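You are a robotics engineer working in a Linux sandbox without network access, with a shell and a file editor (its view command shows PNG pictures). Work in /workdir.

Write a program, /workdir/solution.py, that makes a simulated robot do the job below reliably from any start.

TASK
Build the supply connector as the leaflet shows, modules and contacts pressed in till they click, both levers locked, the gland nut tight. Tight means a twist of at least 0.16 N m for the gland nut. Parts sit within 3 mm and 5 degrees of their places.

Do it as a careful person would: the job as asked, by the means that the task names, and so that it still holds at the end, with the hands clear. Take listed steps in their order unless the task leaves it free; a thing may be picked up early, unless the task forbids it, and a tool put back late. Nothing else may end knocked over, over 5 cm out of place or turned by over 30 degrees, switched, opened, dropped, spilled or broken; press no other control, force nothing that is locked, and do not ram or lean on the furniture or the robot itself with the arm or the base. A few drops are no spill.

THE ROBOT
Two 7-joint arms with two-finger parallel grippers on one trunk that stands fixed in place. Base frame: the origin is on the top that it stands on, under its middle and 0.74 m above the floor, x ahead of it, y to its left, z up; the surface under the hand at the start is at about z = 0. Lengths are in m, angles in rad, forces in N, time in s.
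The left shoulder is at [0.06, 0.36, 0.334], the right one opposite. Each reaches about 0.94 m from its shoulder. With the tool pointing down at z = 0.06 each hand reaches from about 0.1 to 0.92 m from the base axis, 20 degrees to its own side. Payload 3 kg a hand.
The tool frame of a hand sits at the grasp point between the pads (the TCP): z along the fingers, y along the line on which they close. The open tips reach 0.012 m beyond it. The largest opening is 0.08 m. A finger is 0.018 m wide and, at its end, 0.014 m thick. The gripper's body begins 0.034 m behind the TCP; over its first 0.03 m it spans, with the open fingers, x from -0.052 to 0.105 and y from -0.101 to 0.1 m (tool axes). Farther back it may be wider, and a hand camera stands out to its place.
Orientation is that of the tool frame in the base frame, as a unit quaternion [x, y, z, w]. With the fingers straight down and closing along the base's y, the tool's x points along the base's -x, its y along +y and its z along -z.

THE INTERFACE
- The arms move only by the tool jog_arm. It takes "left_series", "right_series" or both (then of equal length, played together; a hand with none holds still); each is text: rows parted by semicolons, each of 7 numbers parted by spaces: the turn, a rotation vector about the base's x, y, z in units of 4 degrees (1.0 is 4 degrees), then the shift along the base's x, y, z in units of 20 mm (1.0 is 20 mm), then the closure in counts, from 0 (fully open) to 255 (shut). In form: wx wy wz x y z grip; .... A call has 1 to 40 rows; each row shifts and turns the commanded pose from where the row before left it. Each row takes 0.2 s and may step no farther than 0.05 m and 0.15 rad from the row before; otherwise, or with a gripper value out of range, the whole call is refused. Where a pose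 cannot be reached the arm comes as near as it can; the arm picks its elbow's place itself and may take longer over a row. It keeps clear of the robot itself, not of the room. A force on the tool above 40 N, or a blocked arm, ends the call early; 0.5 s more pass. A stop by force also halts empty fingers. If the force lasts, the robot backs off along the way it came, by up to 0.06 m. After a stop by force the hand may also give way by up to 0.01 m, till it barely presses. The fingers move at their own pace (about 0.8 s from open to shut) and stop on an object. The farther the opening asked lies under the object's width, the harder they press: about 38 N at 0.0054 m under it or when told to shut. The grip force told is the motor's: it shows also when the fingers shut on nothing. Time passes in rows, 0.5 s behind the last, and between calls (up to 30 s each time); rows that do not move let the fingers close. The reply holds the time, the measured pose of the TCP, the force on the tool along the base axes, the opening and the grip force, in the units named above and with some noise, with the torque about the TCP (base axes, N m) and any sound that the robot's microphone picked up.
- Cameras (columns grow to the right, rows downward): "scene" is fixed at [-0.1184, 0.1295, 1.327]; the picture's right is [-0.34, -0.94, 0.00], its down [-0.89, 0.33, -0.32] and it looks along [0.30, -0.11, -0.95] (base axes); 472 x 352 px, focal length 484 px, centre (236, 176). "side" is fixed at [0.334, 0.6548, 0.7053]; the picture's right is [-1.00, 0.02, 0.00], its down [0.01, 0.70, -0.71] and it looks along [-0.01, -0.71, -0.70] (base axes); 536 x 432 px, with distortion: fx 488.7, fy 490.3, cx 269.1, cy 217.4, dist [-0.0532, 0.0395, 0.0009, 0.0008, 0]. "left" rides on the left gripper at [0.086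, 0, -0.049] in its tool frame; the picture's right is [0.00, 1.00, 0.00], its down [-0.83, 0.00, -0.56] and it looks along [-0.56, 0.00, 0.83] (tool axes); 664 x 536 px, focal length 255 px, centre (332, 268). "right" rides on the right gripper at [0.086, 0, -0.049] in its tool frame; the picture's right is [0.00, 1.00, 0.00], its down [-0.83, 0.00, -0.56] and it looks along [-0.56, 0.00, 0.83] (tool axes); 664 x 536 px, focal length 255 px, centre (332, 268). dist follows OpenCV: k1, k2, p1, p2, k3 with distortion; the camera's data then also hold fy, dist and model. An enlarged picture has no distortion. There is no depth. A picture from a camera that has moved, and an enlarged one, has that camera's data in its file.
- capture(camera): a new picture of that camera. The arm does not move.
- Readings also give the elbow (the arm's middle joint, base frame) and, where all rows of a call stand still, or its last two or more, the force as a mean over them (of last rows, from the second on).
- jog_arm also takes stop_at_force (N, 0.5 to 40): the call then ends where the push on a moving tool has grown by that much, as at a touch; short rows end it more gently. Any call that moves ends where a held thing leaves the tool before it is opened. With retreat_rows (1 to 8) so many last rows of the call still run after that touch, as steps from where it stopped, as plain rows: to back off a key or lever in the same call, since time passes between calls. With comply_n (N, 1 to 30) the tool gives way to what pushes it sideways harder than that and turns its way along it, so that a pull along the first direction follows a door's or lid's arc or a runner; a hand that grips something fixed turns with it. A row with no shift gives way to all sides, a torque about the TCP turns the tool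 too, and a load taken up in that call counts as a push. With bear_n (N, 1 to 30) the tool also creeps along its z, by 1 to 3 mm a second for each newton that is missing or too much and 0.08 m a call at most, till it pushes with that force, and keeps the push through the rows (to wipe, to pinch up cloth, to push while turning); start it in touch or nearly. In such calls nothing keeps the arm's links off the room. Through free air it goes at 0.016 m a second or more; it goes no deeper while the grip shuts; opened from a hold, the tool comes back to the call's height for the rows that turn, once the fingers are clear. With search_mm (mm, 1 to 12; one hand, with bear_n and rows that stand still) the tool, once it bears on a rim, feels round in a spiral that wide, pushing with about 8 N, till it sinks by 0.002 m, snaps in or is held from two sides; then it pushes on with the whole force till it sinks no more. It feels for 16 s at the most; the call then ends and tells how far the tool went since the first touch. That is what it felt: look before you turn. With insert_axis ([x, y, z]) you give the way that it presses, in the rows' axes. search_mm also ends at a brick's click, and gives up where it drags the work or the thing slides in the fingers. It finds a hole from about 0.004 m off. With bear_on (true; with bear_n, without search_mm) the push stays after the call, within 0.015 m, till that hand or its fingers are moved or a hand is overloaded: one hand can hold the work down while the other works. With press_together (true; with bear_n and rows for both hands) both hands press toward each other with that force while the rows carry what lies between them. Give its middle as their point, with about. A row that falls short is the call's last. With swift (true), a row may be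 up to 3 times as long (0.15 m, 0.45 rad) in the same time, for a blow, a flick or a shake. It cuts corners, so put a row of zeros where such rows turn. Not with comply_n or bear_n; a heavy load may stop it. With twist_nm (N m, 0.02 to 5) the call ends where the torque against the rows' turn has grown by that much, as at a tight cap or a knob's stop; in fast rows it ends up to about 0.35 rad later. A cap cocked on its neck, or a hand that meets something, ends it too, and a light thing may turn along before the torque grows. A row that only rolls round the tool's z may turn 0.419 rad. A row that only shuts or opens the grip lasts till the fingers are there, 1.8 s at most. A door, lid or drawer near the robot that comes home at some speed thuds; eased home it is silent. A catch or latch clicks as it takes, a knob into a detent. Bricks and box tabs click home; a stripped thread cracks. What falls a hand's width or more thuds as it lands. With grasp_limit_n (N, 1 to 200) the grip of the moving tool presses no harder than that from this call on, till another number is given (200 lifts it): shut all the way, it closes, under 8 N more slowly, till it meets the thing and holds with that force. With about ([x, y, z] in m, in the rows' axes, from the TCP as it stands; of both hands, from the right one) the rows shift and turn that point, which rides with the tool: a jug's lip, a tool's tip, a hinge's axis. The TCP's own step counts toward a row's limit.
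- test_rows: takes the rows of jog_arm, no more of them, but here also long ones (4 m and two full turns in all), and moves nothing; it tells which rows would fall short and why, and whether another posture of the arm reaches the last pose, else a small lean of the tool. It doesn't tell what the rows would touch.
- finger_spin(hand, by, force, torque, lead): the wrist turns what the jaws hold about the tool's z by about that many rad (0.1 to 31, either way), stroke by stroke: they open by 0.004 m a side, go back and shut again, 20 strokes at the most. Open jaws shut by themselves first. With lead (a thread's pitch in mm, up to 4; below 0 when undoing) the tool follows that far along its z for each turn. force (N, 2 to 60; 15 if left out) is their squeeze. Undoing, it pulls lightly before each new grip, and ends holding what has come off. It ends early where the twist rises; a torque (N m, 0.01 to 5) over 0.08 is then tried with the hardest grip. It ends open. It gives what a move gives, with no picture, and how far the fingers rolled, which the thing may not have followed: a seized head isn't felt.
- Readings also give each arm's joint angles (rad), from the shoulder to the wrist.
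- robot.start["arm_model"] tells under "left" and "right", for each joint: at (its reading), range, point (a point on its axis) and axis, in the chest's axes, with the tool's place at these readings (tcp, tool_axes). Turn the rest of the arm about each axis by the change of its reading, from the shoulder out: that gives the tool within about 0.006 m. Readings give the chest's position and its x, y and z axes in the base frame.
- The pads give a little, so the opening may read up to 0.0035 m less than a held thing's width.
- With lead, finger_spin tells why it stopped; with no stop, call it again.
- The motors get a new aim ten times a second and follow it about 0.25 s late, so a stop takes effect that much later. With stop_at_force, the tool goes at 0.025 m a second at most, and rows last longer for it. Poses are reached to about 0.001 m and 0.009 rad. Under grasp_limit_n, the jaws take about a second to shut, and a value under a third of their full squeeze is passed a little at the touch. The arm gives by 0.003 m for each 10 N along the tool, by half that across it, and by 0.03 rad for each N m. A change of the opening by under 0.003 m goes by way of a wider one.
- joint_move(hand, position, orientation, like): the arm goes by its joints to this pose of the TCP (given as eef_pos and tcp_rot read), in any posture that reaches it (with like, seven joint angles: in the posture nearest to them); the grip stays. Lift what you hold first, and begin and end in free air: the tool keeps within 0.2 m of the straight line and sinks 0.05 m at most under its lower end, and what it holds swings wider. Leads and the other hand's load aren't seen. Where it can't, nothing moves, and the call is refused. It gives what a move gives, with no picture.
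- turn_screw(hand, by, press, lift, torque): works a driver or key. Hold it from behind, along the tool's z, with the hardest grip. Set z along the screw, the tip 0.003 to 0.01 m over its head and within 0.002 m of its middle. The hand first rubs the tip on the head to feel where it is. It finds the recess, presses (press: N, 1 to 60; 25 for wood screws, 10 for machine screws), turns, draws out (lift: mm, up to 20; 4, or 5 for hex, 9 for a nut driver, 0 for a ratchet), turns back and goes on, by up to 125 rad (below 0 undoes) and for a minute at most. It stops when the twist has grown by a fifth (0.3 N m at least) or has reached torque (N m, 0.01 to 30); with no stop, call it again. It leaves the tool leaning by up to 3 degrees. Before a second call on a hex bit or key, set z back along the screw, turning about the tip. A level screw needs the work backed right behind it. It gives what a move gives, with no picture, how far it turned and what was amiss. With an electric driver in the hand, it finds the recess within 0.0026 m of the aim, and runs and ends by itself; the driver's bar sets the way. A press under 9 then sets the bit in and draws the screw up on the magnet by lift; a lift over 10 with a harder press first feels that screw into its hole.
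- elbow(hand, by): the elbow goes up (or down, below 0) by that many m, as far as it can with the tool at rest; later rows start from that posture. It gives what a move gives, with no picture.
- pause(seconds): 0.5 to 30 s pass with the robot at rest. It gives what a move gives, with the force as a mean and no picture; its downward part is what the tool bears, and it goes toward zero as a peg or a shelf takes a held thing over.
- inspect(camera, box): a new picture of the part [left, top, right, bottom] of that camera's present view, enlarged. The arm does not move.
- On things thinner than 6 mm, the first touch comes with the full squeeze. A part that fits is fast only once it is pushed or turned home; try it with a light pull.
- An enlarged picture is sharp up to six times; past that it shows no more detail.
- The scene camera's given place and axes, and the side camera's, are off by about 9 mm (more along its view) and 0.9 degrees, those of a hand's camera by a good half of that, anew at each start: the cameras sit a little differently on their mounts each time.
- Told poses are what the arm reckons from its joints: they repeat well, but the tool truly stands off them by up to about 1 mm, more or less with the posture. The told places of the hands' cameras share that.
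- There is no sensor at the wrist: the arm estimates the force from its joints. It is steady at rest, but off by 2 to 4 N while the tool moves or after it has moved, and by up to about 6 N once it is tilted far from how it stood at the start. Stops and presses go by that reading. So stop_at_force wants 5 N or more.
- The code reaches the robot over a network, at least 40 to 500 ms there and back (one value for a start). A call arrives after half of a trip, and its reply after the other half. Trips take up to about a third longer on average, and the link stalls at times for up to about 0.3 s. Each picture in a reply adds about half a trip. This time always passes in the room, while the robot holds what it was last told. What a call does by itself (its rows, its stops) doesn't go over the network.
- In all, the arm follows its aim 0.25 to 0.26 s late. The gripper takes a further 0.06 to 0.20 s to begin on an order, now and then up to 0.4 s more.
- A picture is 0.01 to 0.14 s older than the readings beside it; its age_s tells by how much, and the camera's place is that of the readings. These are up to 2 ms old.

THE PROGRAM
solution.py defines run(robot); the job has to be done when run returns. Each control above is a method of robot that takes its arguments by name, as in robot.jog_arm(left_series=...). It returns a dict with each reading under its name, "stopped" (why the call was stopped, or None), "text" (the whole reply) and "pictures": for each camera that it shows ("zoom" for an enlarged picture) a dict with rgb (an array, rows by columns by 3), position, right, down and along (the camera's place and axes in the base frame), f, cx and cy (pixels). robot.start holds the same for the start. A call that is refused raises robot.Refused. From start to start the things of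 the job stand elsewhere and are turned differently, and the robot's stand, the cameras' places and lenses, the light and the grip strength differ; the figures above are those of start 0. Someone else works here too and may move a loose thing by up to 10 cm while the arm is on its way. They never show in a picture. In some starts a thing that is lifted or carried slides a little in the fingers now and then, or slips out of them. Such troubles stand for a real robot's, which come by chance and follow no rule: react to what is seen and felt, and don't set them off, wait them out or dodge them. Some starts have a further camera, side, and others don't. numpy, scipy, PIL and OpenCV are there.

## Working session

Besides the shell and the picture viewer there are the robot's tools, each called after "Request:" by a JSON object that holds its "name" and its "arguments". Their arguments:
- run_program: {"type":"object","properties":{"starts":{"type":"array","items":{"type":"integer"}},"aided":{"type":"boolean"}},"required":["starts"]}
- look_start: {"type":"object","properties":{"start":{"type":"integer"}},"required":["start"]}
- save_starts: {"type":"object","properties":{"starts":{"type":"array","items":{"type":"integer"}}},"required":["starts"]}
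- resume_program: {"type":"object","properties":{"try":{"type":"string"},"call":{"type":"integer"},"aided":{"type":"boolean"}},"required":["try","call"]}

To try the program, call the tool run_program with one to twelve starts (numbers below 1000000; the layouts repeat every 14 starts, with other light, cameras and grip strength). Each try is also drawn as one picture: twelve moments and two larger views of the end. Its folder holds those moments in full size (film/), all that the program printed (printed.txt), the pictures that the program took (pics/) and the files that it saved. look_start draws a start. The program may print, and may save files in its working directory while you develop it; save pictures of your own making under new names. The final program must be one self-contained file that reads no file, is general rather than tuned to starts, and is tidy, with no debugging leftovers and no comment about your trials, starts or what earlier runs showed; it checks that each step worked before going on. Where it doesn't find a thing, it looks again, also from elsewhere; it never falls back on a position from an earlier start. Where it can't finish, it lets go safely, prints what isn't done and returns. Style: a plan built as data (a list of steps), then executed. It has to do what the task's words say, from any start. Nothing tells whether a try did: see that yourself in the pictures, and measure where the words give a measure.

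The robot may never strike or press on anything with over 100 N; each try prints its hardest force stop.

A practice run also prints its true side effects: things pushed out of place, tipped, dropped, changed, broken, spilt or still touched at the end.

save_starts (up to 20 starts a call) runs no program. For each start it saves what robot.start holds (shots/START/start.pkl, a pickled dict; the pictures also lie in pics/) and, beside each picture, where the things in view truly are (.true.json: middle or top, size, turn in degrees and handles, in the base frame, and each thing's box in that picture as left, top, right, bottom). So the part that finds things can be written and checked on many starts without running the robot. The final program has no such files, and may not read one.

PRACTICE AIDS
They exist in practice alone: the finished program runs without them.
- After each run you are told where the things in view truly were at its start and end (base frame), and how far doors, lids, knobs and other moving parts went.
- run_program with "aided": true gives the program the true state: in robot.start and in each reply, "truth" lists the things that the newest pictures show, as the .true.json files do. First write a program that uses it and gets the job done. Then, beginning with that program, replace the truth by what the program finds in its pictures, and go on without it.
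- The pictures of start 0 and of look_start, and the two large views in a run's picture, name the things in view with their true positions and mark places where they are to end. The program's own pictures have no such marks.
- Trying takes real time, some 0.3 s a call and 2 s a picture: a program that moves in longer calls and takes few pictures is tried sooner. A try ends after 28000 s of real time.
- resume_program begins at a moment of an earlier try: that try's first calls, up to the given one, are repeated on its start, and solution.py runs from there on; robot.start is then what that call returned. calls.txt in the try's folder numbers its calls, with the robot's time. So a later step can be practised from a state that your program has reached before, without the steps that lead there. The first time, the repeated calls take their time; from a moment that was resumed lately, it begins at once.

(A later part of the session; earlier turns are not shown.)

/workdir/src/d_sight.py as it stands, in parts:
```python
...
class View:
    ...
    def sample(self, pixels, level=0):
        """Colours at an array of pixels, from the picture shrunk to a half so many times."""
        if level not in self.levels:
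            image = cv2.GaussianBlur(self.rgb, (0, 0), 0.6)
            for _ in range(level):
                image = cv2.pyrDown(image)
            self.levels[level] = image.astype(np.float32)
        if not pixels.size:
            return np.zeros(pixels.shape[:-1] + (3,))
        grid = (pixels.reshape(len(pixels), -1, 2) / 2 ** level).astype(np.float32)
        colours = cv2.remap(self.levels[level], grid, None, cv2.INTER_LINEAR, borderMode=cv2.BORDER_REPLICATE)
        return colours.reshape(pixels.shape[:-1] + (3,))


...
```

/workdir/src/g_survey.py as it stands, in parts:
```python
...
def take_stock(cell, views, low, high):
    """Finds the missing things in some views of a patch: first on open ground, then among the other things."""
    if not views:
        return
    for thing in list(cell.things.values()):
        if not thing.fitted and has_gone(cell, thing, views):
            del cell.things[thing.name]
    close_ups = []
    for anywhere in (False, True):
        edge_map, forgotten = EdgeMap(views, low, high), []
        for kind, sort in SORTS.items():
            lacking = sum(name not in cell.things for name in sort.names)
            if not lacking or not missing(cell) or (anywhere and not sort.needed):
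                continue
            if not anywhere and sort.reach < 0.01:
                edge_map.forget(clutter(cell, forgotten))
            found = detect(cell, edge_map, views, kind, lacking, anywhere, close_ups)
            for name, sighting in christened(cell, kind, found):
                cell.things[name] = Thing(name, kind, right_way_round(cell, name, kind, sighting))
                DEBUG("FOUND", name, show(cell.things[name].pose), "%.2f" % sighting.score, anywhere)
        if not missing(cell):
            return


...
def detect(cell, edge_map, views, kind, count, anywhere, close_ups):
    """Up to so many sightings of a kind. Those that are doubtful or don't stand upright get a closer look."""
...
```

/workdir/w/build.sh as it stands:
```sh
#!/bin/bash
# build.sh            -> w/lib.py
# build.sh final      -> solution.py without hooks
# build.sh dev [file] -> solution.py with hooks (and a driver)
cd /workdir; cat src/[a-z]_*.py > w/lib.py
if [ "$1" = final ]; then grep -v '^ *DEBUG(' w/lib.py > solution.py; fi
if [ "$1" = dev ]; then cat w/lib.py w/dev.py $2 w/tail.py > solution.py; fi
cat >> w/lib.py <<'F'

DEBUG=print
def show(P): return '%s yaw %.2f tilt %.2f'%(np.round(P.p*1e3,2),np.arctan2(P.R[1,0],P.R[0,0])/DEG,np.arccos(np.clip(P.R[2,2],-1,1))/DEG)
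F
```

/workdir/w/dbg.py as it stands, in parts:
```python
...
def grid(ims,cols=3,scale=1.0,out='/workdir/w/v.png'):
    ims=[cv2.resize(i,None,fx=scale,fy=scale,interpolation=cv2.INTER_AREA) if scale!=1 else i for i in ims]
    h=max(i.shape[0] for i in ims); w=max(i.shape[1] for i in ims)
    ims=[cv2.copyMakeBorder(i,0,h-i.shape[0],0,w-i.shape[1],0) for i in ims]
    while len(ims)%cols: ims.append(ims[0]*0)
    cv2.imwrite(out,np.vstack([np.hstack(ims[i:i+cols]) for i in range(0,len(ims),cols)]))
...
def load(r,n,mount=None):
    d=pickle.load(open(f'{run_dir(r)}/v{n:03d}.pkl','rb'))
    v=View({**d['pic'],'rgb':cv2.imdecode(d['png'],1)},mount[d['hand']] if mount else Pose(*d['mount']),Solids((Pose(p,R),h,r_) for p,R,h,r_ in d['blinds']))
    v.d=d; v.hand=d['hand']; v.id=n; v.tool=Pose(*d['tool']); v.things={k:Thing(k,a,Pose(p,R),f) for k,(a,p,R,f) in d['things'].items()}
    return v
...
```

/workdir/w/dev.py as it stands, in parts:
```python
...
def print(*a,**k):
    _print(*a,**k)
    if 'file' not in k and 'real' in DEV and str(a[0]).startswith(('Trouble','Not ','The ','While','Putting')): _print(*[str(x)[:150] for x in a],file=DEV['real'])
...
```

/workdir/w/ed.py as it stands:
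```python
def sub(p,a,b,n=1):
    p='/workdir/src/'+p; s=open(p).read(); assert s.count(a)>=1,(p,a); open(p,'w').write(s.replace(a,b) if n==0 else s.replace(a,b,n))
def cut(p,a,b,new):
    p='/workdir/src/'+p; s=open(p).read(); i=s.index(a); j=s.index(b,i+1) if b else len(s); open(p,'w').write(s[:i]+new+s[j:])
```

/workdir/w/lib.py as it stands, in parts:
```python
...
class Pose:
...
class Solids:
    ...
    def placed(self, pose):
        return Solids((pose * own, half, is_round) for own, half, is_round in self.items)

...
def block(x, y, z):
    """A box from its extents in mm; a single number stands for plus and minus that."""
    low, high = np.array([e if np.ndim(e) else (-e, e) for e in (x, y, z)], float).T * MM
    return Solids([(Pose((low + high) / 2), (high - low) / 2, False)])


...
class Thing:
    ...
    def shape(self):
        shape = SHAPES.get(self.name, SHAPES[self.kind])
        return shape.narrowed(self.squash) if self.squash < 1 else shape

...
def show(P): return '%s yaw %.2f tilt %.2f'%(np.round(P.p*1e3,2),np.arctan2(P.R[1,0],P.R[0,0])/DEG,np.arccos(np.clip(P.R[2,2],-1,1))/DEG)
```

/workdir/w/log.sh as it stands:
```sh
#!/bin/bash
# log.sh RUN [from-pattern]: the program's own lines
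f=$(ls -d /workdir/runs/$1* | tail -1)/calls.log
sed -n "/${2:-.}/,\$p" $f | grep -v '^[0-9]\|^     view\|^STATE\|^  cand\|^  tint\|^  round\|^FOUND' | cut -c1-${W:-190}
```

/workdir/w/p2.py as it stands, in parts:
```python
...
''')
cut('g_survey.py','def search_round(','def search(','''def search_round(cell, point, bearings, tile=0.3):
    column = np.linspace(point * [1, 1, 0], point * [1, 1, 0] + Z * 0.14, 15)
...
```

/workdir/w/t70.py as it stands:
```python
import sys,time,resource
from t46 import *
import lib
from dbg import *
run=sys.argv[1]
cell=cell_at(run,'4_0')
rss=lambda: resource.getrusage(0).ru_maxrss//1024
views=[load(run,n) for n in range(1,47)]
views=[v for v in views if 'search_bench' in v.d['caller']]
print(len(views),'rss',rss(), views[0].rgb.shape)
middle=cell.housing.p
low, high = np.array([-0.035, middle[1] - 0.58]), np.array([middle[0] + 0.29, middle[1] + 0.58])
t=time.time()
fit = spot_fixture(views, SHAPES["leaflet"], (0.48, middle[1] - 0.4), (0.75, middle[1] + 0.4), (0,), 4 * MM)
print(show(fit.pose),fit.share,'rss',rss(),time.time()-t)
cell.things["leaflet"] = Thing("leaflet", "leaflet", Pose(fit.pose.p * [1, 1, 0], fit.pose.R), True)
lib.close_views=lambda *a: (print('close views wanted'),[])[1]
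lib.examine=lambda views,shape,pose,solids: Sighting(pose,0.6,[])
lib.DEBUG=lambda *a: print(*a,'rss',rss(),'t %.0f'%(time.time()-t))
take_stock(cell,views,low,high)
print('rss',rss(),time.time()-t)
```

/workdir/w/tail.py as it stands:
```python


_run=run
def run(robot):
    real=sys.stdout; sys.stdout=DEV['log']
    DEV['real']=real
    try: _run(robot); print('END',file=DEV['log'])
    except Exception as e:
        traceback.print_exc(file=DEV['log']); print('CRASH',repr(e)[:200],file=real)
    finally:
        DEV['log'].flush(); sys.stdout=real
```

```bash
cd /workdir && cat src/c_parts.py; sed -n 60,161p src/a_head.py
```

```text
# ------------------------------------------------------------------- parts
# Every part has its origin in the middle of its foot and the housing's axes
# when it is fitted: x across the housing, y along it towards the red key.

def outline(x, y, z):
    """The four level edges of a rectangle, in mm."""
    (x0, x1), (y0, y1) = (e if np.ndim(e) else (-e, e) for e in (x, y))
    corners = np.array([[x0, y0, z], [x1, y0, z], [x1, y1, z], [x0, y1, z]])
    return np.stack([corners, np.roll(corners, -1, 0)], 1) * MM


def uprights(lower, upper):
    return np.stack([lower[:, 0], upper[:, 0]], 1)


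def cuboid(x, y, z):
    lower, upper = outline(x, y, z[0]), outline(x, y, z[1])
    return np.r_[lower, upper, uprights(lower, upper)]


def polygon(radius, z, sides=24, at=(0, 0), phase=0.0):
    angles = phase + np.arange(sides) * 2 * np.pi / sides
    corners = np.c_[at[0] + radius * np.cos(angles), at[1] + radius * np.sin(angles), np.full(sides, z)]
    return np.stack([corners, np.roll(corners, -1, 0)], 1) * MM


def walls(outer, inner, z):
    """Four boxes that enclose an opening; outer and inner are half sizes in mm."""
    boxes = Solids()
    for sign in (-1, 1):
        boxes += block(sorted((sign * inner[0], sign * outer[0])), outer[1], z)
        boxes += block(outer[0], sorted((sign * inner[1], sign * outer[1])), z)
    return boxes


@dataclass
class Shape:
    solids: Solids
    edges: np.ndarray
    barrels: tuple = ()     # (radius, z0, z1) in mm of round walls, whose outline depends on the view
    symmetry: int = 2       # how many turns about z leave it the same; 0 for round

    def __post_init__(self):
        corners = self.edges.reshape(-1, 3)
        self.middle = (corners.min(0) + corners.max(0)) / 2
        self.radius = np.linalg.norm(corners - self.middle, axis=1).max()
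        points = np.concatenate([np.linspace(a, b, int(np.linalg.norm(b - a) / 0.015) + 2) for a, b in self.edges])
        self.skin = points[np.unique(np.round(points / (8 * MM)), axis=0, return_index=True)[1]]

    def narrowed(self, share):
        scale = np.array([share, 1, 1])
        solids = Solids((Pose(pose.p * scale), half * scale, False) for pose, half, _ in self.solids.items)
        return Shape(solids, self.edges * scale)

    def lines(self, eye):
        """The edges and the outlines of the round walls as seen from a point, in the part's own axes."""
        lines = [self.edges]
        for radius, *heights in self.barrels:
            spread = np.arccos(min(1, radius * MM / max(np.hypot(*eye[:2]), MM)))
            for angle in np.arctan2(eye[1], eye[0]) + np.array([-spread, spread]):
                lines.append(np.array([[[radius * np.cos(angle), radius * np.sin(angle), z] for z in heights]]) * MM)
        return np.concatenate(lines)


MODULES = ("beige module", "blue module", "black module", "green module", "orange module", "white module")
POCKET_PITCH = 20.6 * MM
HOLE_OFFSET = 7.5 * MM


# Columns, rows and radius (mm) of the holes in each module's top.
HOLES = dict(zip(MODULES, ((6, 3, 0.9), (3, 1, 2.5), (2, 1, 5.0), (4, 2, 1.15), (3, 2, 1.55), (2, 1, 3.05))))


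def hole_centres(columns, rows):
    return [(26.6 * ((column + 0.5) / columns - 0.5), 14.6 * ((row + 0.5) / rows - 0.5))
            for column, row in product(range(columns), range(rows))]


def module_shape(columns=0, rows=0, bore=0.0):
    edges = [cuboid(15, 9, (0.7, 35.4)), outline(14.4, 8.4, 36)]
    edges += [polygon(bore, 36.1, 8, centre) for centre in hole_centres(columns, rows)]
    return Shape(block(15, 9, (0, 35.4)) + block(14.4, 8.4, (0, 36)), np.concatenate(edges))


def frame_shape():
    solids = walls((19.3, 64.8), (15.3, 60.8), (0, 16.5)) + block(19.3, 64.8, (0, 3))
    solids += walls((19.3, 64.8), (16.8, 62.3), (0, 18)) + block((-19.3, 0), (64, 72.8), (0, 18))
    edges = [cuboid(19.3, 64.8, (0, 18)), outline(16.7, 62.3, 18), cuboid((-19.3, -0.2), (64.8, 72.8), (0, 18))]
    for y in np.arange(-2, 3) * POCKET_PITCH / MM:
        solids += block(19.3, (y - 1, y + 1), (0, 16.4))
        edges.append(outline(15.3, (y - 1, y + 1), 16.2)[::2])
    return Shape(solids, np.concatenate(edges), symmetry=1)


def housing_shape():
    solids = block(58.8, 133.8, (0, 10)) + block(60, 135, (0, 8)) + block(29, 82.6, (0, 34))
    solids += block(27, 80.6, (0, 36)) + block(22, 75, (36, 40)) + walls((23, 76.6), (20, 73.6), (36, 47.6))
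    solids += block((1, 20), (65.6, 73.6), (36, 47.6)) + block(20, (-73.6, -65.6), (36, 47.6))
    edges = [outline(58.8, 133.8, 10), outline(60, 135, 0.5), outline(29, 82.6, 10), outline(29, 82.6, 34),
             outline(27, 80.6, 36), outline(23, 76.6, 47.4), outline(20, (-65.6, 73.6), 47.4),
             outline((1, 20), (65.6, 73.6), 47.5)]
    edges += [outline((-51.2, -42.4), (y - 8.7, y + 8.7), 10.1) for y in (np.arange(6) - 2.5) * 20.6]
    edges += [polygon(4.3, 10.7, 8, (x, y)) for x in (-48, 48) for y in (-120.3, 120.3)]
    return Shape(solids, np.concatenate(edges), symmetry=1)


def nut_shape():
    lower, upper = polygon(19.63, 0, 6, phase=30 * DEG), polygon(19.63, 14, 6, phase=30 * DEG)
    solids = post(16.4, (0, 22)) + post(14.5, (0, 25)) + post(11, (0, 26))
    for sixth in range(3):
        solids += block(17, 9.8, (0, 14)).placed(Pose(R=rot(Z, sixth * 60 * DEG)))
    edges = np.r_[lower, upper, uprights(lower, upper), polygon(15.2, 24.5), polygon(6, 26, 16)]
    return Shape(solids, edges, ((16.6, 14, 21),), 6)


def hood_shape():
    solids = block(27.7, 81.2, (0, 62.6)) + block(25.2, 78.7, (0, 66)) + post(13.9, (66, 80))
    solids += block(35, (57, 63), (13, 19)) + block(35, (-63, -57), (13, 19))
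    edges = np.r_[cuboid(27.7, 81.2, (0, 62.8)), outline(24.7, 78.2, 66), polygon(13.9, 80), polygon(11, 80)]
    return Shape(solids, edges, ((13.9, 67, 79),))


def rack_shape():
    solids, edges = block(20, 45, (0, 5)), [cuboid(20, 45, (0, 4.5))]
    for y in (-22, 22):
        solids += (walls((9, 9), (5.4, 5.4), (0, 17)) + block(9, 9, (0, 6))).placed(Pose(Y * y * MM))
        edges += [outline(9, (y - 9, y + 9), 17), outline(5.4, (y - 5.4, y + 5.4), 17)]
    return Shape(solids, np.concatenate(edges))


def leaflet_shape():
    sheet = Pose(R=rot(Y, 26.8 * DEG))
    lines = [[[0, -210, z], [0, 210, z]] for z in (0, 99, 188, 297)]
    lines += [[[0, y, 0], [0, y, 275]] for y in (-210, -100, 0, 100, 210)]
    solids = block((0, 90), 210, (0, 297)).placed(sheet) + block((125, 195), 210, (0, 250))
    return Shape(solids, sheet(np.array(lines) * MM), symmetry=1)


LEVERS = {"left lever": 0.0, "right lever": np.pi}
LEVER_TRAVEL = 48 * DEG
LEVER_WIDTH = 67 * MM
ROLLER = Pose([0, 58 * MM, 3 * MM], rot(Y, 90 * DEG))


def lever_shape():
    """A locking lever, in the axes of the roller that is its handle."""
    arms = Solids()
    for x in ((29, 33.5), (-33.5, -29)):
        arms += block(x, (-6, 60), 7) + block(x, (0, 38), 4.5).placed(Pose([0, 52 * MM, 4 * MM], rot(X, 134 * DEG)))
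    return Shape(post(5.8, (-30, 30)) + arms.placed(ROLLER.inv()), np.r_[polygon(5.8, -29, 8), polygon(5.8, 29, 8)],
                 ((5.8, -28, 28),), 1)


def lever_pose(name, angle):
    """A lever in the housing's axes, raised from its open position by an angle."""
    return Pose(R=rot(Z, LEVERS[name])) * Pose([0, 60 * MM, 23 * MM], rot(X, angle)) * ROLLER


SHAPES = {
    "housing": housing_shape(),
    "lever": lever_shape(),
    "frame": frame_shape(),
    "module": module_shape(),
    **{name: module_shape(*holes) for name, holes in HOLES.items() if name != "black module"},
    "black module": Shape(block(15, 9, (0, 36)), np.r_[cuboid(15, 9, (1, 36)), outline((2, 13), 5.5, 36),
                                                        outline((-13, -2), 5.5, 36)]),
    "contact": Shape(post(5.5, (16, 33.2)) + post(4.5, (16, 34)) + post(4, (1, 16)) + post(2.8, (0, 16)),
                     np.r_[polygon(3.65, 34, 12), polygon(5.5, 33, 16), polygon(5.5, 16, 16), polygon(4, 1.2, 12)],
                     ((5.5, 16, 33), (4, 1.2, 16)), 0),
    "gasket": Shape(walls((28.6, 82.1), (23.4, 76.9), (0, 6)),
                    np.r_[cuboid(28.6, 82.1, (0, 6)), outline(23.4, 76.9, 4.6), outline(23.4, 76.9, 1.4)]),
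    "hood": hood_shape(),
    "plug": Shape(post(9.4, (0, 23.5)), np.r_[polygon(9.4, 1.2), polygon(9.4, 22.6), polygon(8, 24)],
                  ((9.4, 2, 22),), 0),
    "nut": nut_shape(),
    "rack": rack_shape(),
    "rest": Shape(block(40, (47, 57), (0, 10)) + block(40, (-57, -47), (0, 10)) + block(6, 47, (0, 4)),
                  np.r_[cuboid(40, (47, 57), (0, 9.5)), cuboid(40, (-57, -47), (0, 9.5)), outline(6, 47, 4)[1::2]]),
    "tray": Shape(block(75, 115, (0, 4)) + walls((75, 115), (71, 111), (0, 12)),
                  np.r_[cuboid(75, 115, (0, 12)), outline(71, 111, 12), outline(71, 111, 4)]),
    "leaflet": leaflet_shape(),
}
    p: np.ndarray = field(default_factory=lambda: np.zeros(3))
    R: np.ndarray = field(default_factory=lambda: np.eye(3))

    def __post_init__(self):
        self.p = np.array(self.p, float)

    def __mul__(self, other):
        return Pose(self.p + self.R @ other.p, self.R @ other.R)

    def __call__(self, points):
        return np.asarray(points) @ self.R.T + self.p

    def inv(self):
        return Pose(-self.R.T @ self.p, self.R.T)

    def shifted(self, shift):
        return Pose(self.p + shift, self.R)

    def turned(self, vector, about):
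        return Pose(about + turn(vector) @ (self.p - about), turn(vector) @ self.R)

    def gap(self, other):
        """Distance and angle to another pose."""
        return np.linalg.norm(self.p - other.p), np.linalg.norm(turn_of(self.R @ other.R.T))


def pointing_down(yaw, lean=0.0, roll=0.0):
    """Tool axes with the fingers down; lean is about the closing line, roll across it."""
    return rot(Z, yaw) @ rot(Y, np.pi + lean) @ rot(X, roll)


class Solids:
    """Boxes and upright cylinders, each with a pose and half sizes."""

    def __init__(self, items=()):
        self.items = list(items)
        self.p = np.array([pose.p for pose, _, _ in self.items]).reshape(-1, 3)
        self.R = np.array([pose.R for pose, _, _ in self.items]).reshape(-1, 3, 3)
        self.half = np.array([half for _, half, _ in self.items]).reshape(-1, 3)
        self.round = np.array([is_round for _, _, is_round in self.items], bool)

    def __add__(self, other):
        return Solids(self.items + other.items)

    def placed(self, pose):
        return Solids((pose * own, half, is_round) for own, half, is_round in self.items)

    def distance(self, points, horizon=np.inf):
        """Signed distance of each point to the nearest solid, exact up to the horizon."""
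        flat = points.reshape(-1, 3)
        nearest = np.full(len(flat), horizon)
        reach = np.abs(self.R * self.half[:, None]).sum(2) + horizon
        close = ((self.p + reach > flat.min(0, initial=np.inf)) & (self.p - reach < flat.max(0, initial=-np.inf))).all(1)
        for p, R, half, is_round, extent in zip(*(values[close] for values in (self.p, self.R, self.half, self.round, reach))):
            near = np.flatnonzero(np.abs(flat[:, 2] - p[2]) < extent[2])
            near = near[(np.abs(flat[near, :2] - p[:2]) < extent[:2]).all(1)]
            if not len(near):
                continue
            local = (flat[near] - p) @ R
            excess = np.abs(local) - half
            if is_round:
                excess = np.c_[np.hypot(local[:, 0], local[:, 1]) - half[0], excess[:, 2]]
            gap = np.linalg.norm(np.maximum(excess, 0), axis=1) + np.minimum(excess.max(1), 0)
            nearest[near] = np.minimum(nearest[near], gap)
        return nearest.reshape(points.shape[:-1])

    def hide(self, points, eye, shrink=0.3 * MM):
        """Whether a solid lies between each point and the eye."""
        half = self.half[:, None] - shrink
        start = (eye - self.p)[:, None] @ self.R
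        ray = (points - eye) @ self.R + 1e-12
        one, other = (-half - start) / ray, (half - start) / ray
        enter, leave = np.minimum(one, other).max(2), np.maximum(one, other).min(2)
        if self.round.any():
            k = self.round
            a, b = (ray[k, :, :2] ** 2).sum(2), (ray[k, :, :2] * start[k, :, :2]).sum(2)
            root = np.sqrt(np.maximum(b * b - a * ((start[k, :, :2] ** 2).sum(2) - half[k, :, 0] ** 2), 0))
            enter[k], leave[k] = np.maximum(enter[k], (-b - root) / a), np.minimum(leave[k], (-b + root) / a)
        return ((enter < leave) & (enter < 1) & (leave > 0)).any(0)

    def lowest(self):
        slant = np.abs(self.R[:, 2])
        across = np.where(self.round, self.half[:, 0] * np.hypot(slant[:, 0], slant[:, 1]), (slant * self.half)[:, :2].sum(1))
        return (self.p[:, 2] - across - slant[:, 2] * self.half[:, 2]).min()

    def near_line(self, a, b, width):
        """The solids that may come within a width of the line from a to b."""
        along = np.clip((self.p - a) @ (b - a) / max((b - a) @ (b - a), 1e-12), 0, 1)
        gap = np.linalg.norm(a + along[:, None] * (b - a) - self.p, axis=1) - np.linalg.norm(self.half, axis=1)
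        return Solids(item for item, is_near in zip(self.items, gap < width) if is_near)


def block(x, y, z):
    """A box from its extents in mm; a single number stands for plus and minus that."""
    low, high = np.array([e if np.ndim(e) else (-e, e) for e in (x, y, z)], float).T * MM
    return Solids([(Pose((low + high) / 2), (high - low) / 2, False)])


def post(radius, z, at=(0, 0)):
    """An upright cylinder, in mm."""
    centre = np.array([*at, (z[0] + z[1]) / 2]) * MM
    return Solids([(Pose(centre), np.array([radius, radius, (z[1] - z[0]) / 2]) * MM, True)])
```

```bash
cd /workdir/w && python - <<'E'
from ed import *
sub('c_parts.py','''    solids = block((0, 90), 210, (0, 297)).placed(sheet) + block((125, 195), 210, (0, 250))
''','''    board = block((0, 10), 210, (5.1, 46)) + block((0, 90), 210, (46, 297))
    solids = board.placed(sheet) + block((125, 195), 210, (0, 250))
''')
sub('d_sight.py','''            self.levels[level] = image.astype(np.float32)
''','''            self.levels[level] = image
''')
sub('d_sight.py','''        grid = (pixels.reshape(len(pixels), -1, 2) / 2 ** level).astype(np.float32)
        colours = cv2.remap(self.levels[level], grid, None, cv2.INTER_LINEAR, borderMode=cv2.BORDER_REPLICATE)
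''','''        image, grid = self.levels[level], pixels.reshape(len(pixels), -1, 2) / 2 ** level
        low, high = (np.clip(corner, 0, np.subtract(image.shape[1::-1], 1)).astype(int)
                     for corner in (grid.min((0, 1)), grid.max((0, 1)) + 1))
        patch = image[low[1]:high[1] + 1, low[0]:high[0] + 1].astype(np.float32)
        colours = cv2.remap(patch, (grid - low).astype(np.float32), None, cv2.INTER_LINEAR,
                            borderMode=cv2.BORDER_REPLICATE)
''')
sub('g_survey.py','''            found = detect(cell, edge_map, views, kind, lacking, anywhere, close_ups)
''','''            found = detect(cell, edge_map, views, kind, lacking, anywhere, close_ups)
            edge_map.layers.clear()
''')
E
./build.sh && python t70.py 041_start79 2>&1 | cut -c1-170 | grep -v "cand\|tint\|round"
```

```text
37 rss 173 (536, 664, 3)
[465.07  49.24   0.  ] yaw -5.35 tilt 0.00 0.46557815276251385 rss 356 6.360227584838867
FOUND tray [263.49 266.11   0.  ] yaw 0.19 tilt 0.00 1.13 False rss 403 t 14
FOUND hood [ 355.91 -265.91    0.  ] yaw 3.43 tilt 0.00 1.26 False rss 510 t 17
FOUND frame [396.41  40.31   0.  ] yaw 170.40 tilt 0.00 1.16 False rss 510 t 19
FOUND gasket [ 249.93 -307.65   10.  ] yaw -3.96 tilt 0.00 1.31 False rss 510 t 21
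FOUND rest [ 249.64 -307.59    0.  ] yaw -3.81 tilt 0.00 0.98 False rss 510 t 22
FOUND rack [ 369.44 -113.38    0.  ] yaw 0.23 tilt 0.00 1.26 False rss 510 t 24
FOUND blue module [129.25 -28.16   0.  ] yaw -95.86 tilt 0.00 1.30 False rss 510 t 26
FOUND white module [373.66 276.     0.  ] yaw -84.60 tilt 0.00 1.27 False rss 510 t 27
FOUND green module [396.22 216.85   0.  ] yaw 70.41 tilt 0.00 1.26 False rss 510 t 27
FOUND orange module [ 84.66 -46.7   -0.  ] yaw 34.89 tilt 0.00 1.24 False rss 510 t 27
FOUND black module [ 41.23 188.95   0.  ] yaw -10.68 tilt 0.00 1.20 False rss 510 t 27
FOUND beige module [278.   123.99   0.  ] yaw -61.22 tilt 0.00 1.13 False rss 510 t 28
FOUND nut [ 450.88 -315.24    0.  ] yaw 11.57 tilt 0.00 1.28 False rss 510 t 30
FOUND plug [ 449.4  -419.78    0.  ] yaw -0.13 tilt 0.00 1.28 False rss 510 t 32
close views wanted
FOUND first contact [ 147.49 -179.87    0.  ] yaw 1.16 tilt 0.00 1.03 False rss 558 t 37
FOUND second contact [ 148.02 -318.78    5.5 ] yaw 91.47 tilt 90.00 0.60 False rss 558 t 37
rss 558 36.55272316932678
```

```bash
cd /workdir/w && python - <<'E'
import pickle,numpy as np
from lib import *
L=pickle.load(open('layouts.pkl','rb'))
for k in sorted(L): a,p,R=L[k]['leaflet']; print(k,show(Pose(p,R)))
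E
./build.sh dev
```

```text
0 [529.97  34.29   0.  ] yaw 13.00 tilt 0.00
1 [ 510.51 -158.68    0.  ] yaw 1.00 tilt 0.00
2 [514.44 -50.57   0.  ] yaw -8.00 tilt 0.00
3 [ 498.03 -257.91    0.  ] yaw -6.00 tilt 0.00
4 [ 503.22 -126.24    0.  ] yaw -7.00 tilt 0.00
5 [497.87 -84.59   0.  ] yaw -5.00 tilt 0.00
6 [507.63 -93.95   0.  ] yaw -3.00 tilt 0.00
7 [504.69  29.1    0.  ] yaw -9.00 tilt 0.00
8 [ 518.72 -102.79    0.  ] yaw -17.00 tilt 0.00
9 [463.87  47.41   0.  ] yaw -5.00 tilt 0.00
10 [504.56   4.37   0.  ] yaw -2.00 tilt 0.00
11 [492.51 -59.32   0.  ] yaw -1.00 tilt 0.00
12 [510.87 -93.59   0.  ] yaw -5.00 tilt 0.00
13 [ 517.56 -102.63    0.  ] yaw -2.00 tilt 0.00
```

Request:
{"name": "run_program", "arguments": {"starts": [93,86,87,88,89]}}

```text
start 93: the program ran to its end; ended at 1297 s after 700 calls; force stops 0; side effects: none; picture: runs/048_start93/film.png
truly, at the start (base frame, m): module frame middle [0.396, 0.035, 0.009], turned 80.0 degrees; red gasket middle [0.25, -0.309, 0.013], turned -94.0 degrees; connector hood middle [0.356, -0.267, 0.04], turned 93.0 degrees; blue gland plug middle [0.449, -0.421, 0.012], turned 75.0 degrees; beige signal module middle [0.279, 0.123, 0.018], turned -151.0 degrees; blue air module middle [0.13, -0.029, 0.018], turned -6.0 degrees; black power module middle [0.042, 0.188, 0.018], turned -102.0 degrees; green data module middle [0.397, 0.216, 0.018], turned -20.0 degrees; orange motor module middle [0.086, -0.048, 0.018], turned 125.0 degrees; white coax module middle [0.375, 0.275, 0.018], turned -175.0 degrees; power contact middle [0.148, -0.18, 0.017], turned -6.0 degrees; gland nut middle [0.451, -0.316, 0.013], turned -169.0 degrees; connector leaflet middle [0.56, 0.039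, 0.133], turned -95.0 degrees; left locking lever middle [0.255, 0.073, 0.027], turned to 48.0 degrees (shut 0.0, open 48.0); module tray middle [0.265, 0.265, 0.006], turned -90.0 degrees; contact rack middle [0.37, -0.115, 0.009], turned -90.0 degrees
truly, at the end (base frame, m): module frame middle [0.255, -0.025, 0.049], turned -90.0 degrees; red gasket middle [0.254, -0.029, 0.039], turned 90.0 degrees; connector hood middle [0.255, -0.03, 0.082], turned 89.0 degrees; blue gland plug middle [0.255, -0.031, 0.12], turned 86.0 degrees; beige signal module middle [0.255, 0.022, 0.061], turned -90.0 degrees; blue air module middle [0.255, 0.002, 0.061], turned 90.0 degrees; black power module middle [0.255, -0.019, 0.061], turned 89.0 degrees; green data module middle [0.255, -0.04, 0.061], turned -89.0 degrees; orange motor module middle [0.255, -0.06, 0.061], turned 90.0 degrees; white coax module middle [0.255, -0.081, 0.061], turned -90.0 degrees; power contact middle [0.263, -0.019, 0.08], turned 21.0 degrees; gland nut middle [0.255, -0.03, 0.123], turned -121.0 degrees
truly, parts that move: left locking lever turns from 0 (shut) to 48 (open) degrees: 48 at the start, 0.1 to 48 on the way, 0.1 at the end; right locking lever turns from 0 (shut) to 48 (open) degrees: 48 at the start, -0 to 48 on the way, 0 at the end
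Trouble with the second contact in the black module: the second contact is not where it was
Trouble with the second contact in the black module: the second contact has shifted
Trouble with the second contact in the black module: the right arm was stopped: stopped (right hand): the arm was blocked (arm near the robot's body);
Trouble with the second contact in the black module: the second contact does not go in
Putting the gasket down by feel.
The connector is built.

start 86: the program ran to its end; ended at 1992 s after 1171 calls; force stops 0; side effects: none; picture: runs/048_start86/film.png
truly, at the start (base frame, m): module frame middle [0.368, 0.004, 0.009], turned 89.0 degrees; red gasket middle [0.277, -0.366, 0.013], turned -96.0 degrees; connector hood middle [0.426, -0.464, 0.04], turned 149.0 degrees; blue gland plug middle [0.151, -0.23, 0.012], turned 119.0 degrees; beige signal module middle [0.07, -0.058, 0.018], turned 19.0 degrees; blue air module middle [0.042, 0.129, 0.018], turned 60.0 degrees; black power module middle [0.248, 0.132, 0.022], turned -81.0 degrees; green data module middle [0.334, 0.137, 0.022], turned -60.0 degrees; orange motor module middle [0.304, 0.342, 0.018], turned -171.0 degrees; white coax module middle [0.151, 0.234, 0.018], turned 136.0 degrees; power contact middle [0.433, 0.159, 0.017], turned 3.0 degrees; power contact middle [0.44, -0.106, 0.017], turned 41.0 degrees; gland nut middle [0.253, -0.55, 0.013], turned -74.0 degrees; connector leaflet middle [0.61, -0.064, 0.133], turned -98.0 degrees; gasket rest middle [0.277, -0.366, 0.005], turned -96.0 degrees; right locking lever middle [0.255, -0.183, 0.027], turned to 48.0 degrees (shut 0.0, open 48.0)
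truly, at the end (base frame, m): module frame middle [0.255, -0.076, 0.049], turned -90.0 degrees; red gasket middle [0.277, -0.366, 0.013], turned -96.0 degrees; connector hood middle [0.426, -0.464, 0.04], turned 149.0 degrees; blue gland plug middle [0.151, -0.23, 0.012], turned 119.0 degrees; beige signal module middle [0.255, -0.029, 0.061], turned 89.0 degrees; blue air module middle [0.255, -0.05, 0.061], turned 90.0 degrees; black power module middle [0.245, 0.015, 0.036], turned 90.0 degrees; green data module middle [0.334, 0.137, 0.022], turned -60.0 degrees; orange motor module middle [0.304, 0.342, 0.018], turned -171.0 degrees; white coax module middle [0.151, 0.234, 0.018], turned 136.0 degrees; power contact middle [0.433, 0.159, 0.017], turned 3.0 degrees; power contact middle [0.44, -0.106, 0.017], turned 41.0 degrees; gland nut middle [0.253, -0.55, 0.013], turned -74.0 degrees
truly, parts that move: right locking lever turns from 0 (shut) to 48 (open) degrees: 48 at the start, 48 to 48 on the way, 48 at the end; left locking lever turns from 0 (shut) to 48 (open) degrees: 48 at the start, 48 to 48 on the way, 48 at the end
Trouble with the black module in the frame: the black module slipped out of the fingers
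Trouble with the black module in the frame: the black module cannot be gripped where it seems to lie
Trouble with the black module in the frame: the black module is nowhere to be seen
Trouble with the black module in the frame: the black module cannot be gripped where it seems to lie
Trouble with the black module in the frame: the black module is nowhere to be seen
Trouble with the black module in the frame: the black module cannot be gripped where it seems to lie
Trouble with the black module in the frame: the black module cannot be gripped where it seems to lie
Not done: the black module in the frame; the green module in the frame; the orange module in the frame; the white module in the frame; the first contact in the

start 87: the program ran to its end; ended at 970 s after 503 calls; force stops 0; side effects: none; picture: runs/048_start87/film.png
truly, at the start (base frame, m): module frame middle [0.355, 0.114, 0.009], turned -87.0 degrees; red gasket middle [0.205, -0.441, 0.013], turned -74.0 degrees; connector hood middle [0.379, -0.441, 0.04], turned 121.0 degrees; blue gland plug middle [0.22, -0.604, 0.012], turned 122.0 degrees; beige signal module middle [0.127, -0.017, 0.018], turned -157.0 degrees; blue air module middle [0.35, -0.16, 0.018], turned -71.0 degrees; black power module middle [0.354, -0.002, 0.018], turned 23.0 degrees; green data module middle [0.411, 0.283, 0.018], turned 63.0 degrees; orange motor module middle [0.125, -0.151, 0.018], turned 141.0 degrees; white coax module middle [0.366, -0.094, 0.018], turned -156.0 degrees; power contact middle [0.418, -0.295, 0.017], turned 128.0 degrees; power contact middle [0.333, -0.628, 0.017], turned -8.0 degrees; gland nut middle [0.277, -0.718, 0.013], turned -120.0 degrees; connector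 leaflet middle [0.594, -0.268, 0.133], turned -96.0 degrees; contact rack middle [0.37, -0.265, 0.009], turned -90.0 degrees; gasket rest middle [0.205, -0.441, 0.005], turned -74.0 degrees
truly, at the end (base frame, m): module frame middle [0.256, -0.177, 0.049], turned -90.0 degrees; red gasket middle [0.255, -0.179, 0.039], turned -90.0 degrees; connector hood middle [0.255, -0.179, 0.082], turned -90.0 degrees; blue gland plug middle [0.256, -0.179, 0.12], turned 32.0 degrees; beige signal module middle [0.256, -0.129, 0.061], turned -90.0 degrees; blue air module middle [0.256, -0.15, 0.061], turned -90.0 degrees; black power module middle [0.256, -0.171, 0.061], turned -90.0 degrees; green data module middle [0.256, -0.191, 0.061], turned -90.0 degrees; orange motor module middle [0.256, -0.212, 0.061], turned 90.0 degrees; white coax module middle [0.256, -0.232, 0.061], turned 89.0 degrees; power contact middle [0.263, -0.171, 0.08], turned -71.0 degrees; gland nut middle [0.255, -0.179, 0.123], turned -1.0 degrees
truly, parts that move: left locking lever turns from 0 (shut) to 48 (open) degrees: 48 at the start, -0 to 48 on the way, 0.1 at the end; right locking lever turns from 0 (shut) to 48 (open) degrees: 48 at the start, -0 to 48 on the way, 0.2 at the end
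The connector is built.

start 88: the program ran to its end; ended at 1278 s after 760 calls; force stops 0; side effects: none; picture: runs/048_start88/film.png
truly, at the start (base frame, m): module frame middle [0.369, -0.101, 0.009], turned -91.0 degrees; red gasket middle [0.172, -0.479, 0.013], turned -68.0 degrees; connector hood middle [0.334, -0.439, 0.04], turned -90.0 degrees; blue gland plug middle [0.458, -0.492, 0.012], turned -54.0 degrees; beige signal module middle [0.434, -0.099, 0.018], turned 38.0 degrees; blue air module middle [0.125, 0.072, 0.018], turned -143.0 degrees; black power module middle [0.246, 0.065, 0.022], turned -122.0 degrees; green data module middle [0.141, 0.277, 0.018], turned -26.0 degrees; orange motor module middle [0.061, -0.087, 0.018], turned -17.0 degrees; white coax module middle [0.374, 0.039, 0.018], turned 42.0 degrees; power contact middle [0.424, -0.285, 0.017], turned -178.0 degrees; power contact middle [0.142, -0.195, 0.017], turned 102.0 degrees; gland nut middle [0.342, -0.605, 0.013], turned 174.0 degrees; connector leaflet middle [0.599, -0.138, 0.133], turned -97.0 degrees; contact rack middle [0.37, -0.265, 0.009], turned -90.0 degrees
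truly, at the end (base frame, m): module frame middle [0.256, -0.176, 0.049], turned -90.0 degrees; red gasket middle [0.255, -0.181, 0.039], turned 90.0 degrees; connector hood middle [0.255, -0.18, 0.082], turned -90.0 degrees; blue gland plug middle [0.255, -0.18, 0.12], turned 172.0 degrees; beige signal module middle [0.256, -0.129, 0.061], turned 90.0 degrees; blue air module middle [0.256, -0.149, 0.061], turned -91.0 degrees; black power module middle [0.256, -0.17, 0.061], turned 91.0 degrees; green data module middle [0.256, -0.191, 0.061], turned -90.0 degrees; orange motor module middle [0.256, -0.211, 0.061], turned 90.0 degrees; white coax module middle [0.256, -0.232, 0.061], turned -90.0 degrees; power contact middle [0.248, -0.17, 0.08], turned -163.0 degrees; power contact middle [0.263, -0.17, 0.08], turned 43.0 degrees; gland nut middle [0.255, -0.18, 0.123], turned -121.0 degrees
truly, parts that move: left locking lever turns from 0 (shut) to 48 (open) degrees: 48 at the start, 0 to 48 on the way, 0 at the end; right locking lever turns from 0 (shut) to 48 (open) degrees: 48 at the start, -0 to 48 on the way, 0.1 at the end
Trouble with calibrating the right camera: the looks of the right camera at the housing do not agree
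Trouble with the gasket on the housing: the gasket cannot be brought there as it is held
While clearing the right hand: the gasket cannot be brought there as it is held
While clearing the right hand: the gasket cannot be brought there as it is held
While clearing the right hand: the gasket cannot be brought there as it is held
Trouble with the gasket on the housing: the gasket cannot be brought there as it is held
While clearing the right hand: the gasket cannot be brought there as it is held
While clearing the right hand: the gasket cannot be brought there as it is held
While clearing the right hand: the gasket cannot be brought there as it is held
Trouble with the gasket on the housing: the gasket cannot be brought there as it is held
While clearing the right hand: the gasket cannot be brought there as it is held
While clearing the right hand: the gasket cannot be brought there as it is held
While clearing the right hand: the gasket cannot be brought there as it is held
Trouble with the gasket on the housing: the gasket cannot be brought there as it is held
While clearing the right hand: the gasket slipped out of the fingers
Trouble with the gasket on the housing: the gasket cannot be brought there as it is held
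While clearing the right hand: the gasket slipped out of the fingers
The connector is built.

start 89: the program ran to its end; ended at 1115 s after 589 calls; force stops 0; side effects: none; picture: runs/048_start89/film.png
truly, at the start (base frame, m): module frame middle [0.37, -0.092, 0.009], turned 108.0 degrees; red gasket middle [0.206, -0.45, 0.013], turned -102.0 degrees; connector hood middle [0.382, -0.453, 0.04], turned 84.0 degrees; blue gland plug middle [0.127, -0.634, 0.012], turned 98.0 degrees; beige signal module middle [0.339, 0.197, 0.022], turned 107.0 degrees; blue air module middle [0.147, -0.113, 0.018], turned 175.0 degrees; black power module middle [0.23, 0.249, 0.018], turned -48.0 degrees; green data module middle [0.098, -0.078, 0.018], turned 96.0 degrees; orange motor module middle [0.294, 0.295, 0.018], turned 158.0 degrees; white coax module middle [0.425, 0.019, 0.018], turned 101.0 degrees; power contact middle [0.414, -0.233, 0.017], turned 179.0 degrees; gland nut middle [0.419, -0.576, 0.013], turned 5.0 degrees; connector leaflet middle [0.594, -0.093, 0.133], turned -95.0 degrees; contact rack middle [0.37, -0.265, 0.009], turned -90.0 degrees; left locking lever middle [0.255, -0.077, 0.027], turned to 48.0 degrees (shut 0.0, open 48.0); gasket rest middle [0.206, -0.45, 0.005], turned -102.0 degrees
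truly, at the end (base frame, m): module frame middle [0.256, -0.176, 0.049], turned -90.0 degrees; red gasket middle [0.255, -0.18, 0.039], turned 90.0 degrees; connector hood middle [0.255, -0.18, 0.082], turned -91.0 degrees; blue gland plug middle [0.255, -0.18, 0.12], turned -111.0 degrees; beige signal module middle [0.256, -0.129, 0.061], turned -90.0 degrees; blue air module middle [0.256, -0.15, 0.061], turned 90.0 degrees; black power module middle [0.256, -0.17, 0.061], turned 91.0 degrees; green data module middle [0.256, -0.191, 0.061], turned -90.0 degrees; orange motor module middle [0.256, -0.211, 0.061], turned -90.0 degrees; white coax module middle [0.256, -0.232, 0.061], turned 90.0 degrees; power contact middle [0.249, -0.171, 0.08], turned -165.0 degrees; gland nut middle [0.255, -0.18, 0.123], turned 59.0 degrees
truly, parts that move: left locking lever turns from 0 (shut) to 48 (open) degrees: 48 at the start, -0 to 48 on the way, 0.1 at the end; right locking lever turns from 0 (shut) to 48 (open) degrees: 48 at the start, -0 to 48 on the way, 0 at the end
Trouble with calibrating the left camera: the looks of the left camera at the housing do not agree
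Trouble with the gasket on the housing: the gasket is not where it was
Trouble with the nut on the hood: the nut is not where it was
The connector is built.
```

```bash
cd /workdir && W=170 w/log.sh 048_start86 "black module in the frame 0" | head -90
```

```text
===== the black module in the frame 0 step 8 cpu 92 rss 525
pick black module ('right', '[ 0.   0.  30.5] yaw 90.00 tilt 180.00', 46, np.float64(1.6), Nudge(skew=0.0, offset=0.0, leeway=0.0))
loose black module [248.24 132.12   3.58] yaw -170.76 tilt 0.00 moved [-0.5 -0.2 -0.4] 0.69 120
gripped 29.8 [ 0.1568  0.1823 -0.0755]
held black module moved [ 0.1 -0.2 -0.3] [-0.1 -0.2 -0.2] 0.75 122

Trouble with the black module in the frame: the black module slipped out of the fingers
===== the black module in the frame 1 step 8 cpu 93 rss 525
    examined 3 level [ 365.65 -156.34   12.88] yaw -179.96 tilt 90.00 0.27 askew [ 366.09 -154.31   17.59] yaw 179.58 tilt 95.91 0.26 296
    examined 3 level [ 357.24 -181.15    4.71] yaw -90.23 tilt 0.00 0.18 askew [ 358.94 -176.29    3.83] yaw -89.98 tilt 3.28 0.22 329
    examined 3 level [ 379.31 -194.59   16.22] yaw -90.13 tilt 90.00 0.22 askew [ 378.73 -190.4    17.9 ] yaw -90.12 tilt 92.25 0.25 281
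    examined 3 level [242.51 -86.21  63.05] yaw -0.10 tilt 90.00 0.27 askew [242.47 -87.58  67.05] yaw -94.18 tilt 90.80 0.28 275
    examined 3 level [ 256.21 -122.03   52.07] yaw -0.01 tilt 90.00 0.33 askew [ 254.97 -120.4    48.15] yaw 0.03 tilt 95.00 0.50 235
pick black module None
pick black module None
pick black module None
pick black module None
pick black module None
pick black module None
pick black module None
pick black module None
pick black module None
pick black module None
pick black module None
pick black module None
pick black module None
pick black module None
pick black module None
pick black module None
pick black module None
pick black module None
pick black module None
pick black module None
pick black module None
pick black module None
pick black module None
pick black module None
pick black module None
pick black module None
pick black module None
pick black module None
pick black module None
pick black module None
pick black module None
pick black module None
pick black module None
pick black module None
pick black module None
pick black module None
pick black module None
pick black module None
pick black module None
pick black module None
pick black module None
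pick black module None
pick black module None
pick black module None
pick black module None
pick black module None
pick black module None
pick black module None
pick black module None
pick black module None
pick black module None

Trouble with the black module in the frame: the black module cannot be gripped where it seems to lie
===== the black module in the frame 2 step 8 cpu 122 rss 525
    examined 3 level [ 361.88 -156.18   13.01] yaw -179.81 tilt 90.00 0.25 askew [ 363.08 -156.37   11.63] yaw -178.29 tilt 87.54 0.28 302
    examined 3 level [ 382.62 -192.51   12.44] yaw -90.10 tilt 90.00 0.22 askew [ 379.1  -191.8    15.58] yaw -90.07 tilt 87.78 0.25 246
    examined 3 level [ 355.43 -155.9    19.38] yaw 89.93 tilt 90.00 0.18 askew [ 356.51 -157.05   18.06] yaw 24.54 tilt 86.22 0.28 307
    examined 3 level [253.21 -95.97  48.03] yaw -0.39 tilt 0.00 0.25 askew [250.61 -93.    48.95] yaw -0.12 tilt 5.05 0.29 320
    examined 3 level [253.99 -71.85  41.49] yaw 0.08 tilt 0.00 0.29 askew [250.76 -64.74  37.81] yaw 0.58 tilt 21.24 0.28 282
    examined 3 level [ 253.3  -113.85   40.9 ] yaw 0.05 tilt 0.00 0.31 askew [ 249.55 -116.03   45.15] yaw -0.12 tilt 2.43 0.33 286
    examined 3 level [214.01 275.6    9.29] yaw -176.35 tilt 90.00 0.25 askew [213.08 281.76   9.84] yaw -175.97 tilt 101.28 0.29 216
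    examined 3 level [ 386.09 -193.13   12.37] yaw -89.97 tilt 90.00 0.25 askew [ 386.14 -193.16    6.81] yaw -89.55 tilt 88.37 0.32 247
    examined 3 level [ 357.48 -134.83    5.2 ] yaw -90.14 tilt 0.00 0.22 askew [ 358.88 -135.12    4.53] yaw -89.96 tilt 2.03 0.27 355
    examined 3 level [ 256.78 -108.88   54.35] yaw -0.01 tilt 90.00 0.37 askew [ 258.02 -107.94   55.45] yaw -0.26 tilt 90.54 0.41 241
    examined 3 level [253.12 -42.99  67.36] yaw 179.68 tilt 90.00 0.32 askew [255.1  -40.78  71.56] yaw 179.73 tilt 101.37 0.33 252
    examined 3 level [260.32  19.96  19.52] yaw -89.85 tilt 90.00 0.43 askew [260.39  19.76  19.51] yaw -90.16 tilt 90.16 0.43 128
    examined 3 level [ 255.02 -153.36   33.85] yaw 0.03 tilt 0.00 0.32 askew [ 254.53 -153.08   31.71] yaw -0.01 tilt 3.17 0.37 312
    examined 3 level [ 364.99 -155.01   14.39] yaw -179.87 tilt 90.00 0.26 askew [ 362.28 -153.46   20.54] yaw -179.90 tilt 99.71 0.25 295
    examined 3 level [ 384.89 -195.13   14.4 ] yaw -90.22 tilt 90.00 0.24 askew [ 386.82 -194.22    9.77] yaw -89.95 tilt 85.00 0.31 308
    examined 3 level [ 355.23 -152.04   20.01] yaw 89.93 tilt 90.00 0.21 askew [ 355.43 -152.51   25.69] yaw -48.87 tilt 99.85 0.27 278
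    examined 3 level [ 357.5  -175.02   23.26] yaw -89.33 tilt 90.00 0.18 askew [ 359.58 -174.95   22.25] yaw 115.50 tilt 95.07 0.31 305
    examined 3 level [ 357.19 -145.39    8.86] yaw -90.00 tilt 0.00 0.20 askew [ 358.57 -149.31    5.46] yaw -90.00 tilt 2.91 0.23 360
    examined 3 level [249.61 -92.92  44.71] yaw -0.18 tilt 0.00 0.31 askew [248.53 -92.62  42.14] yaw 0.18 tilt 1.60 0.35 323
    examined 3 level [ 255.9  -113.07   41.69] yaw 0.14 tilt 0.00 0.26 askew [ 259.76 -113.65   40.46] yaw 0.02 tilt 0.20 0.30 266
    examined 3 level [253.82 -67.92  48.43] yaw 0.03 tilt 0.00 0.23 askew [253.82 -69.2   48.97] yaw -0.06 tilt 6.95 0.34 304
    examined 3 level [233.56 302.59   9.9 ] yaw -85.94 tilt 90.00 0.14 askew [232.47 306.28   2.82] yaw -86.13 tilt 89.44 0.37 212
    examined 3 level [253.75 -67.51  47.34] yaw -0.42 tilt 0.00 0.28 askew [253.41 -76.39  48.57] yaw -0.52 tilt 16.43 0.26 306
```

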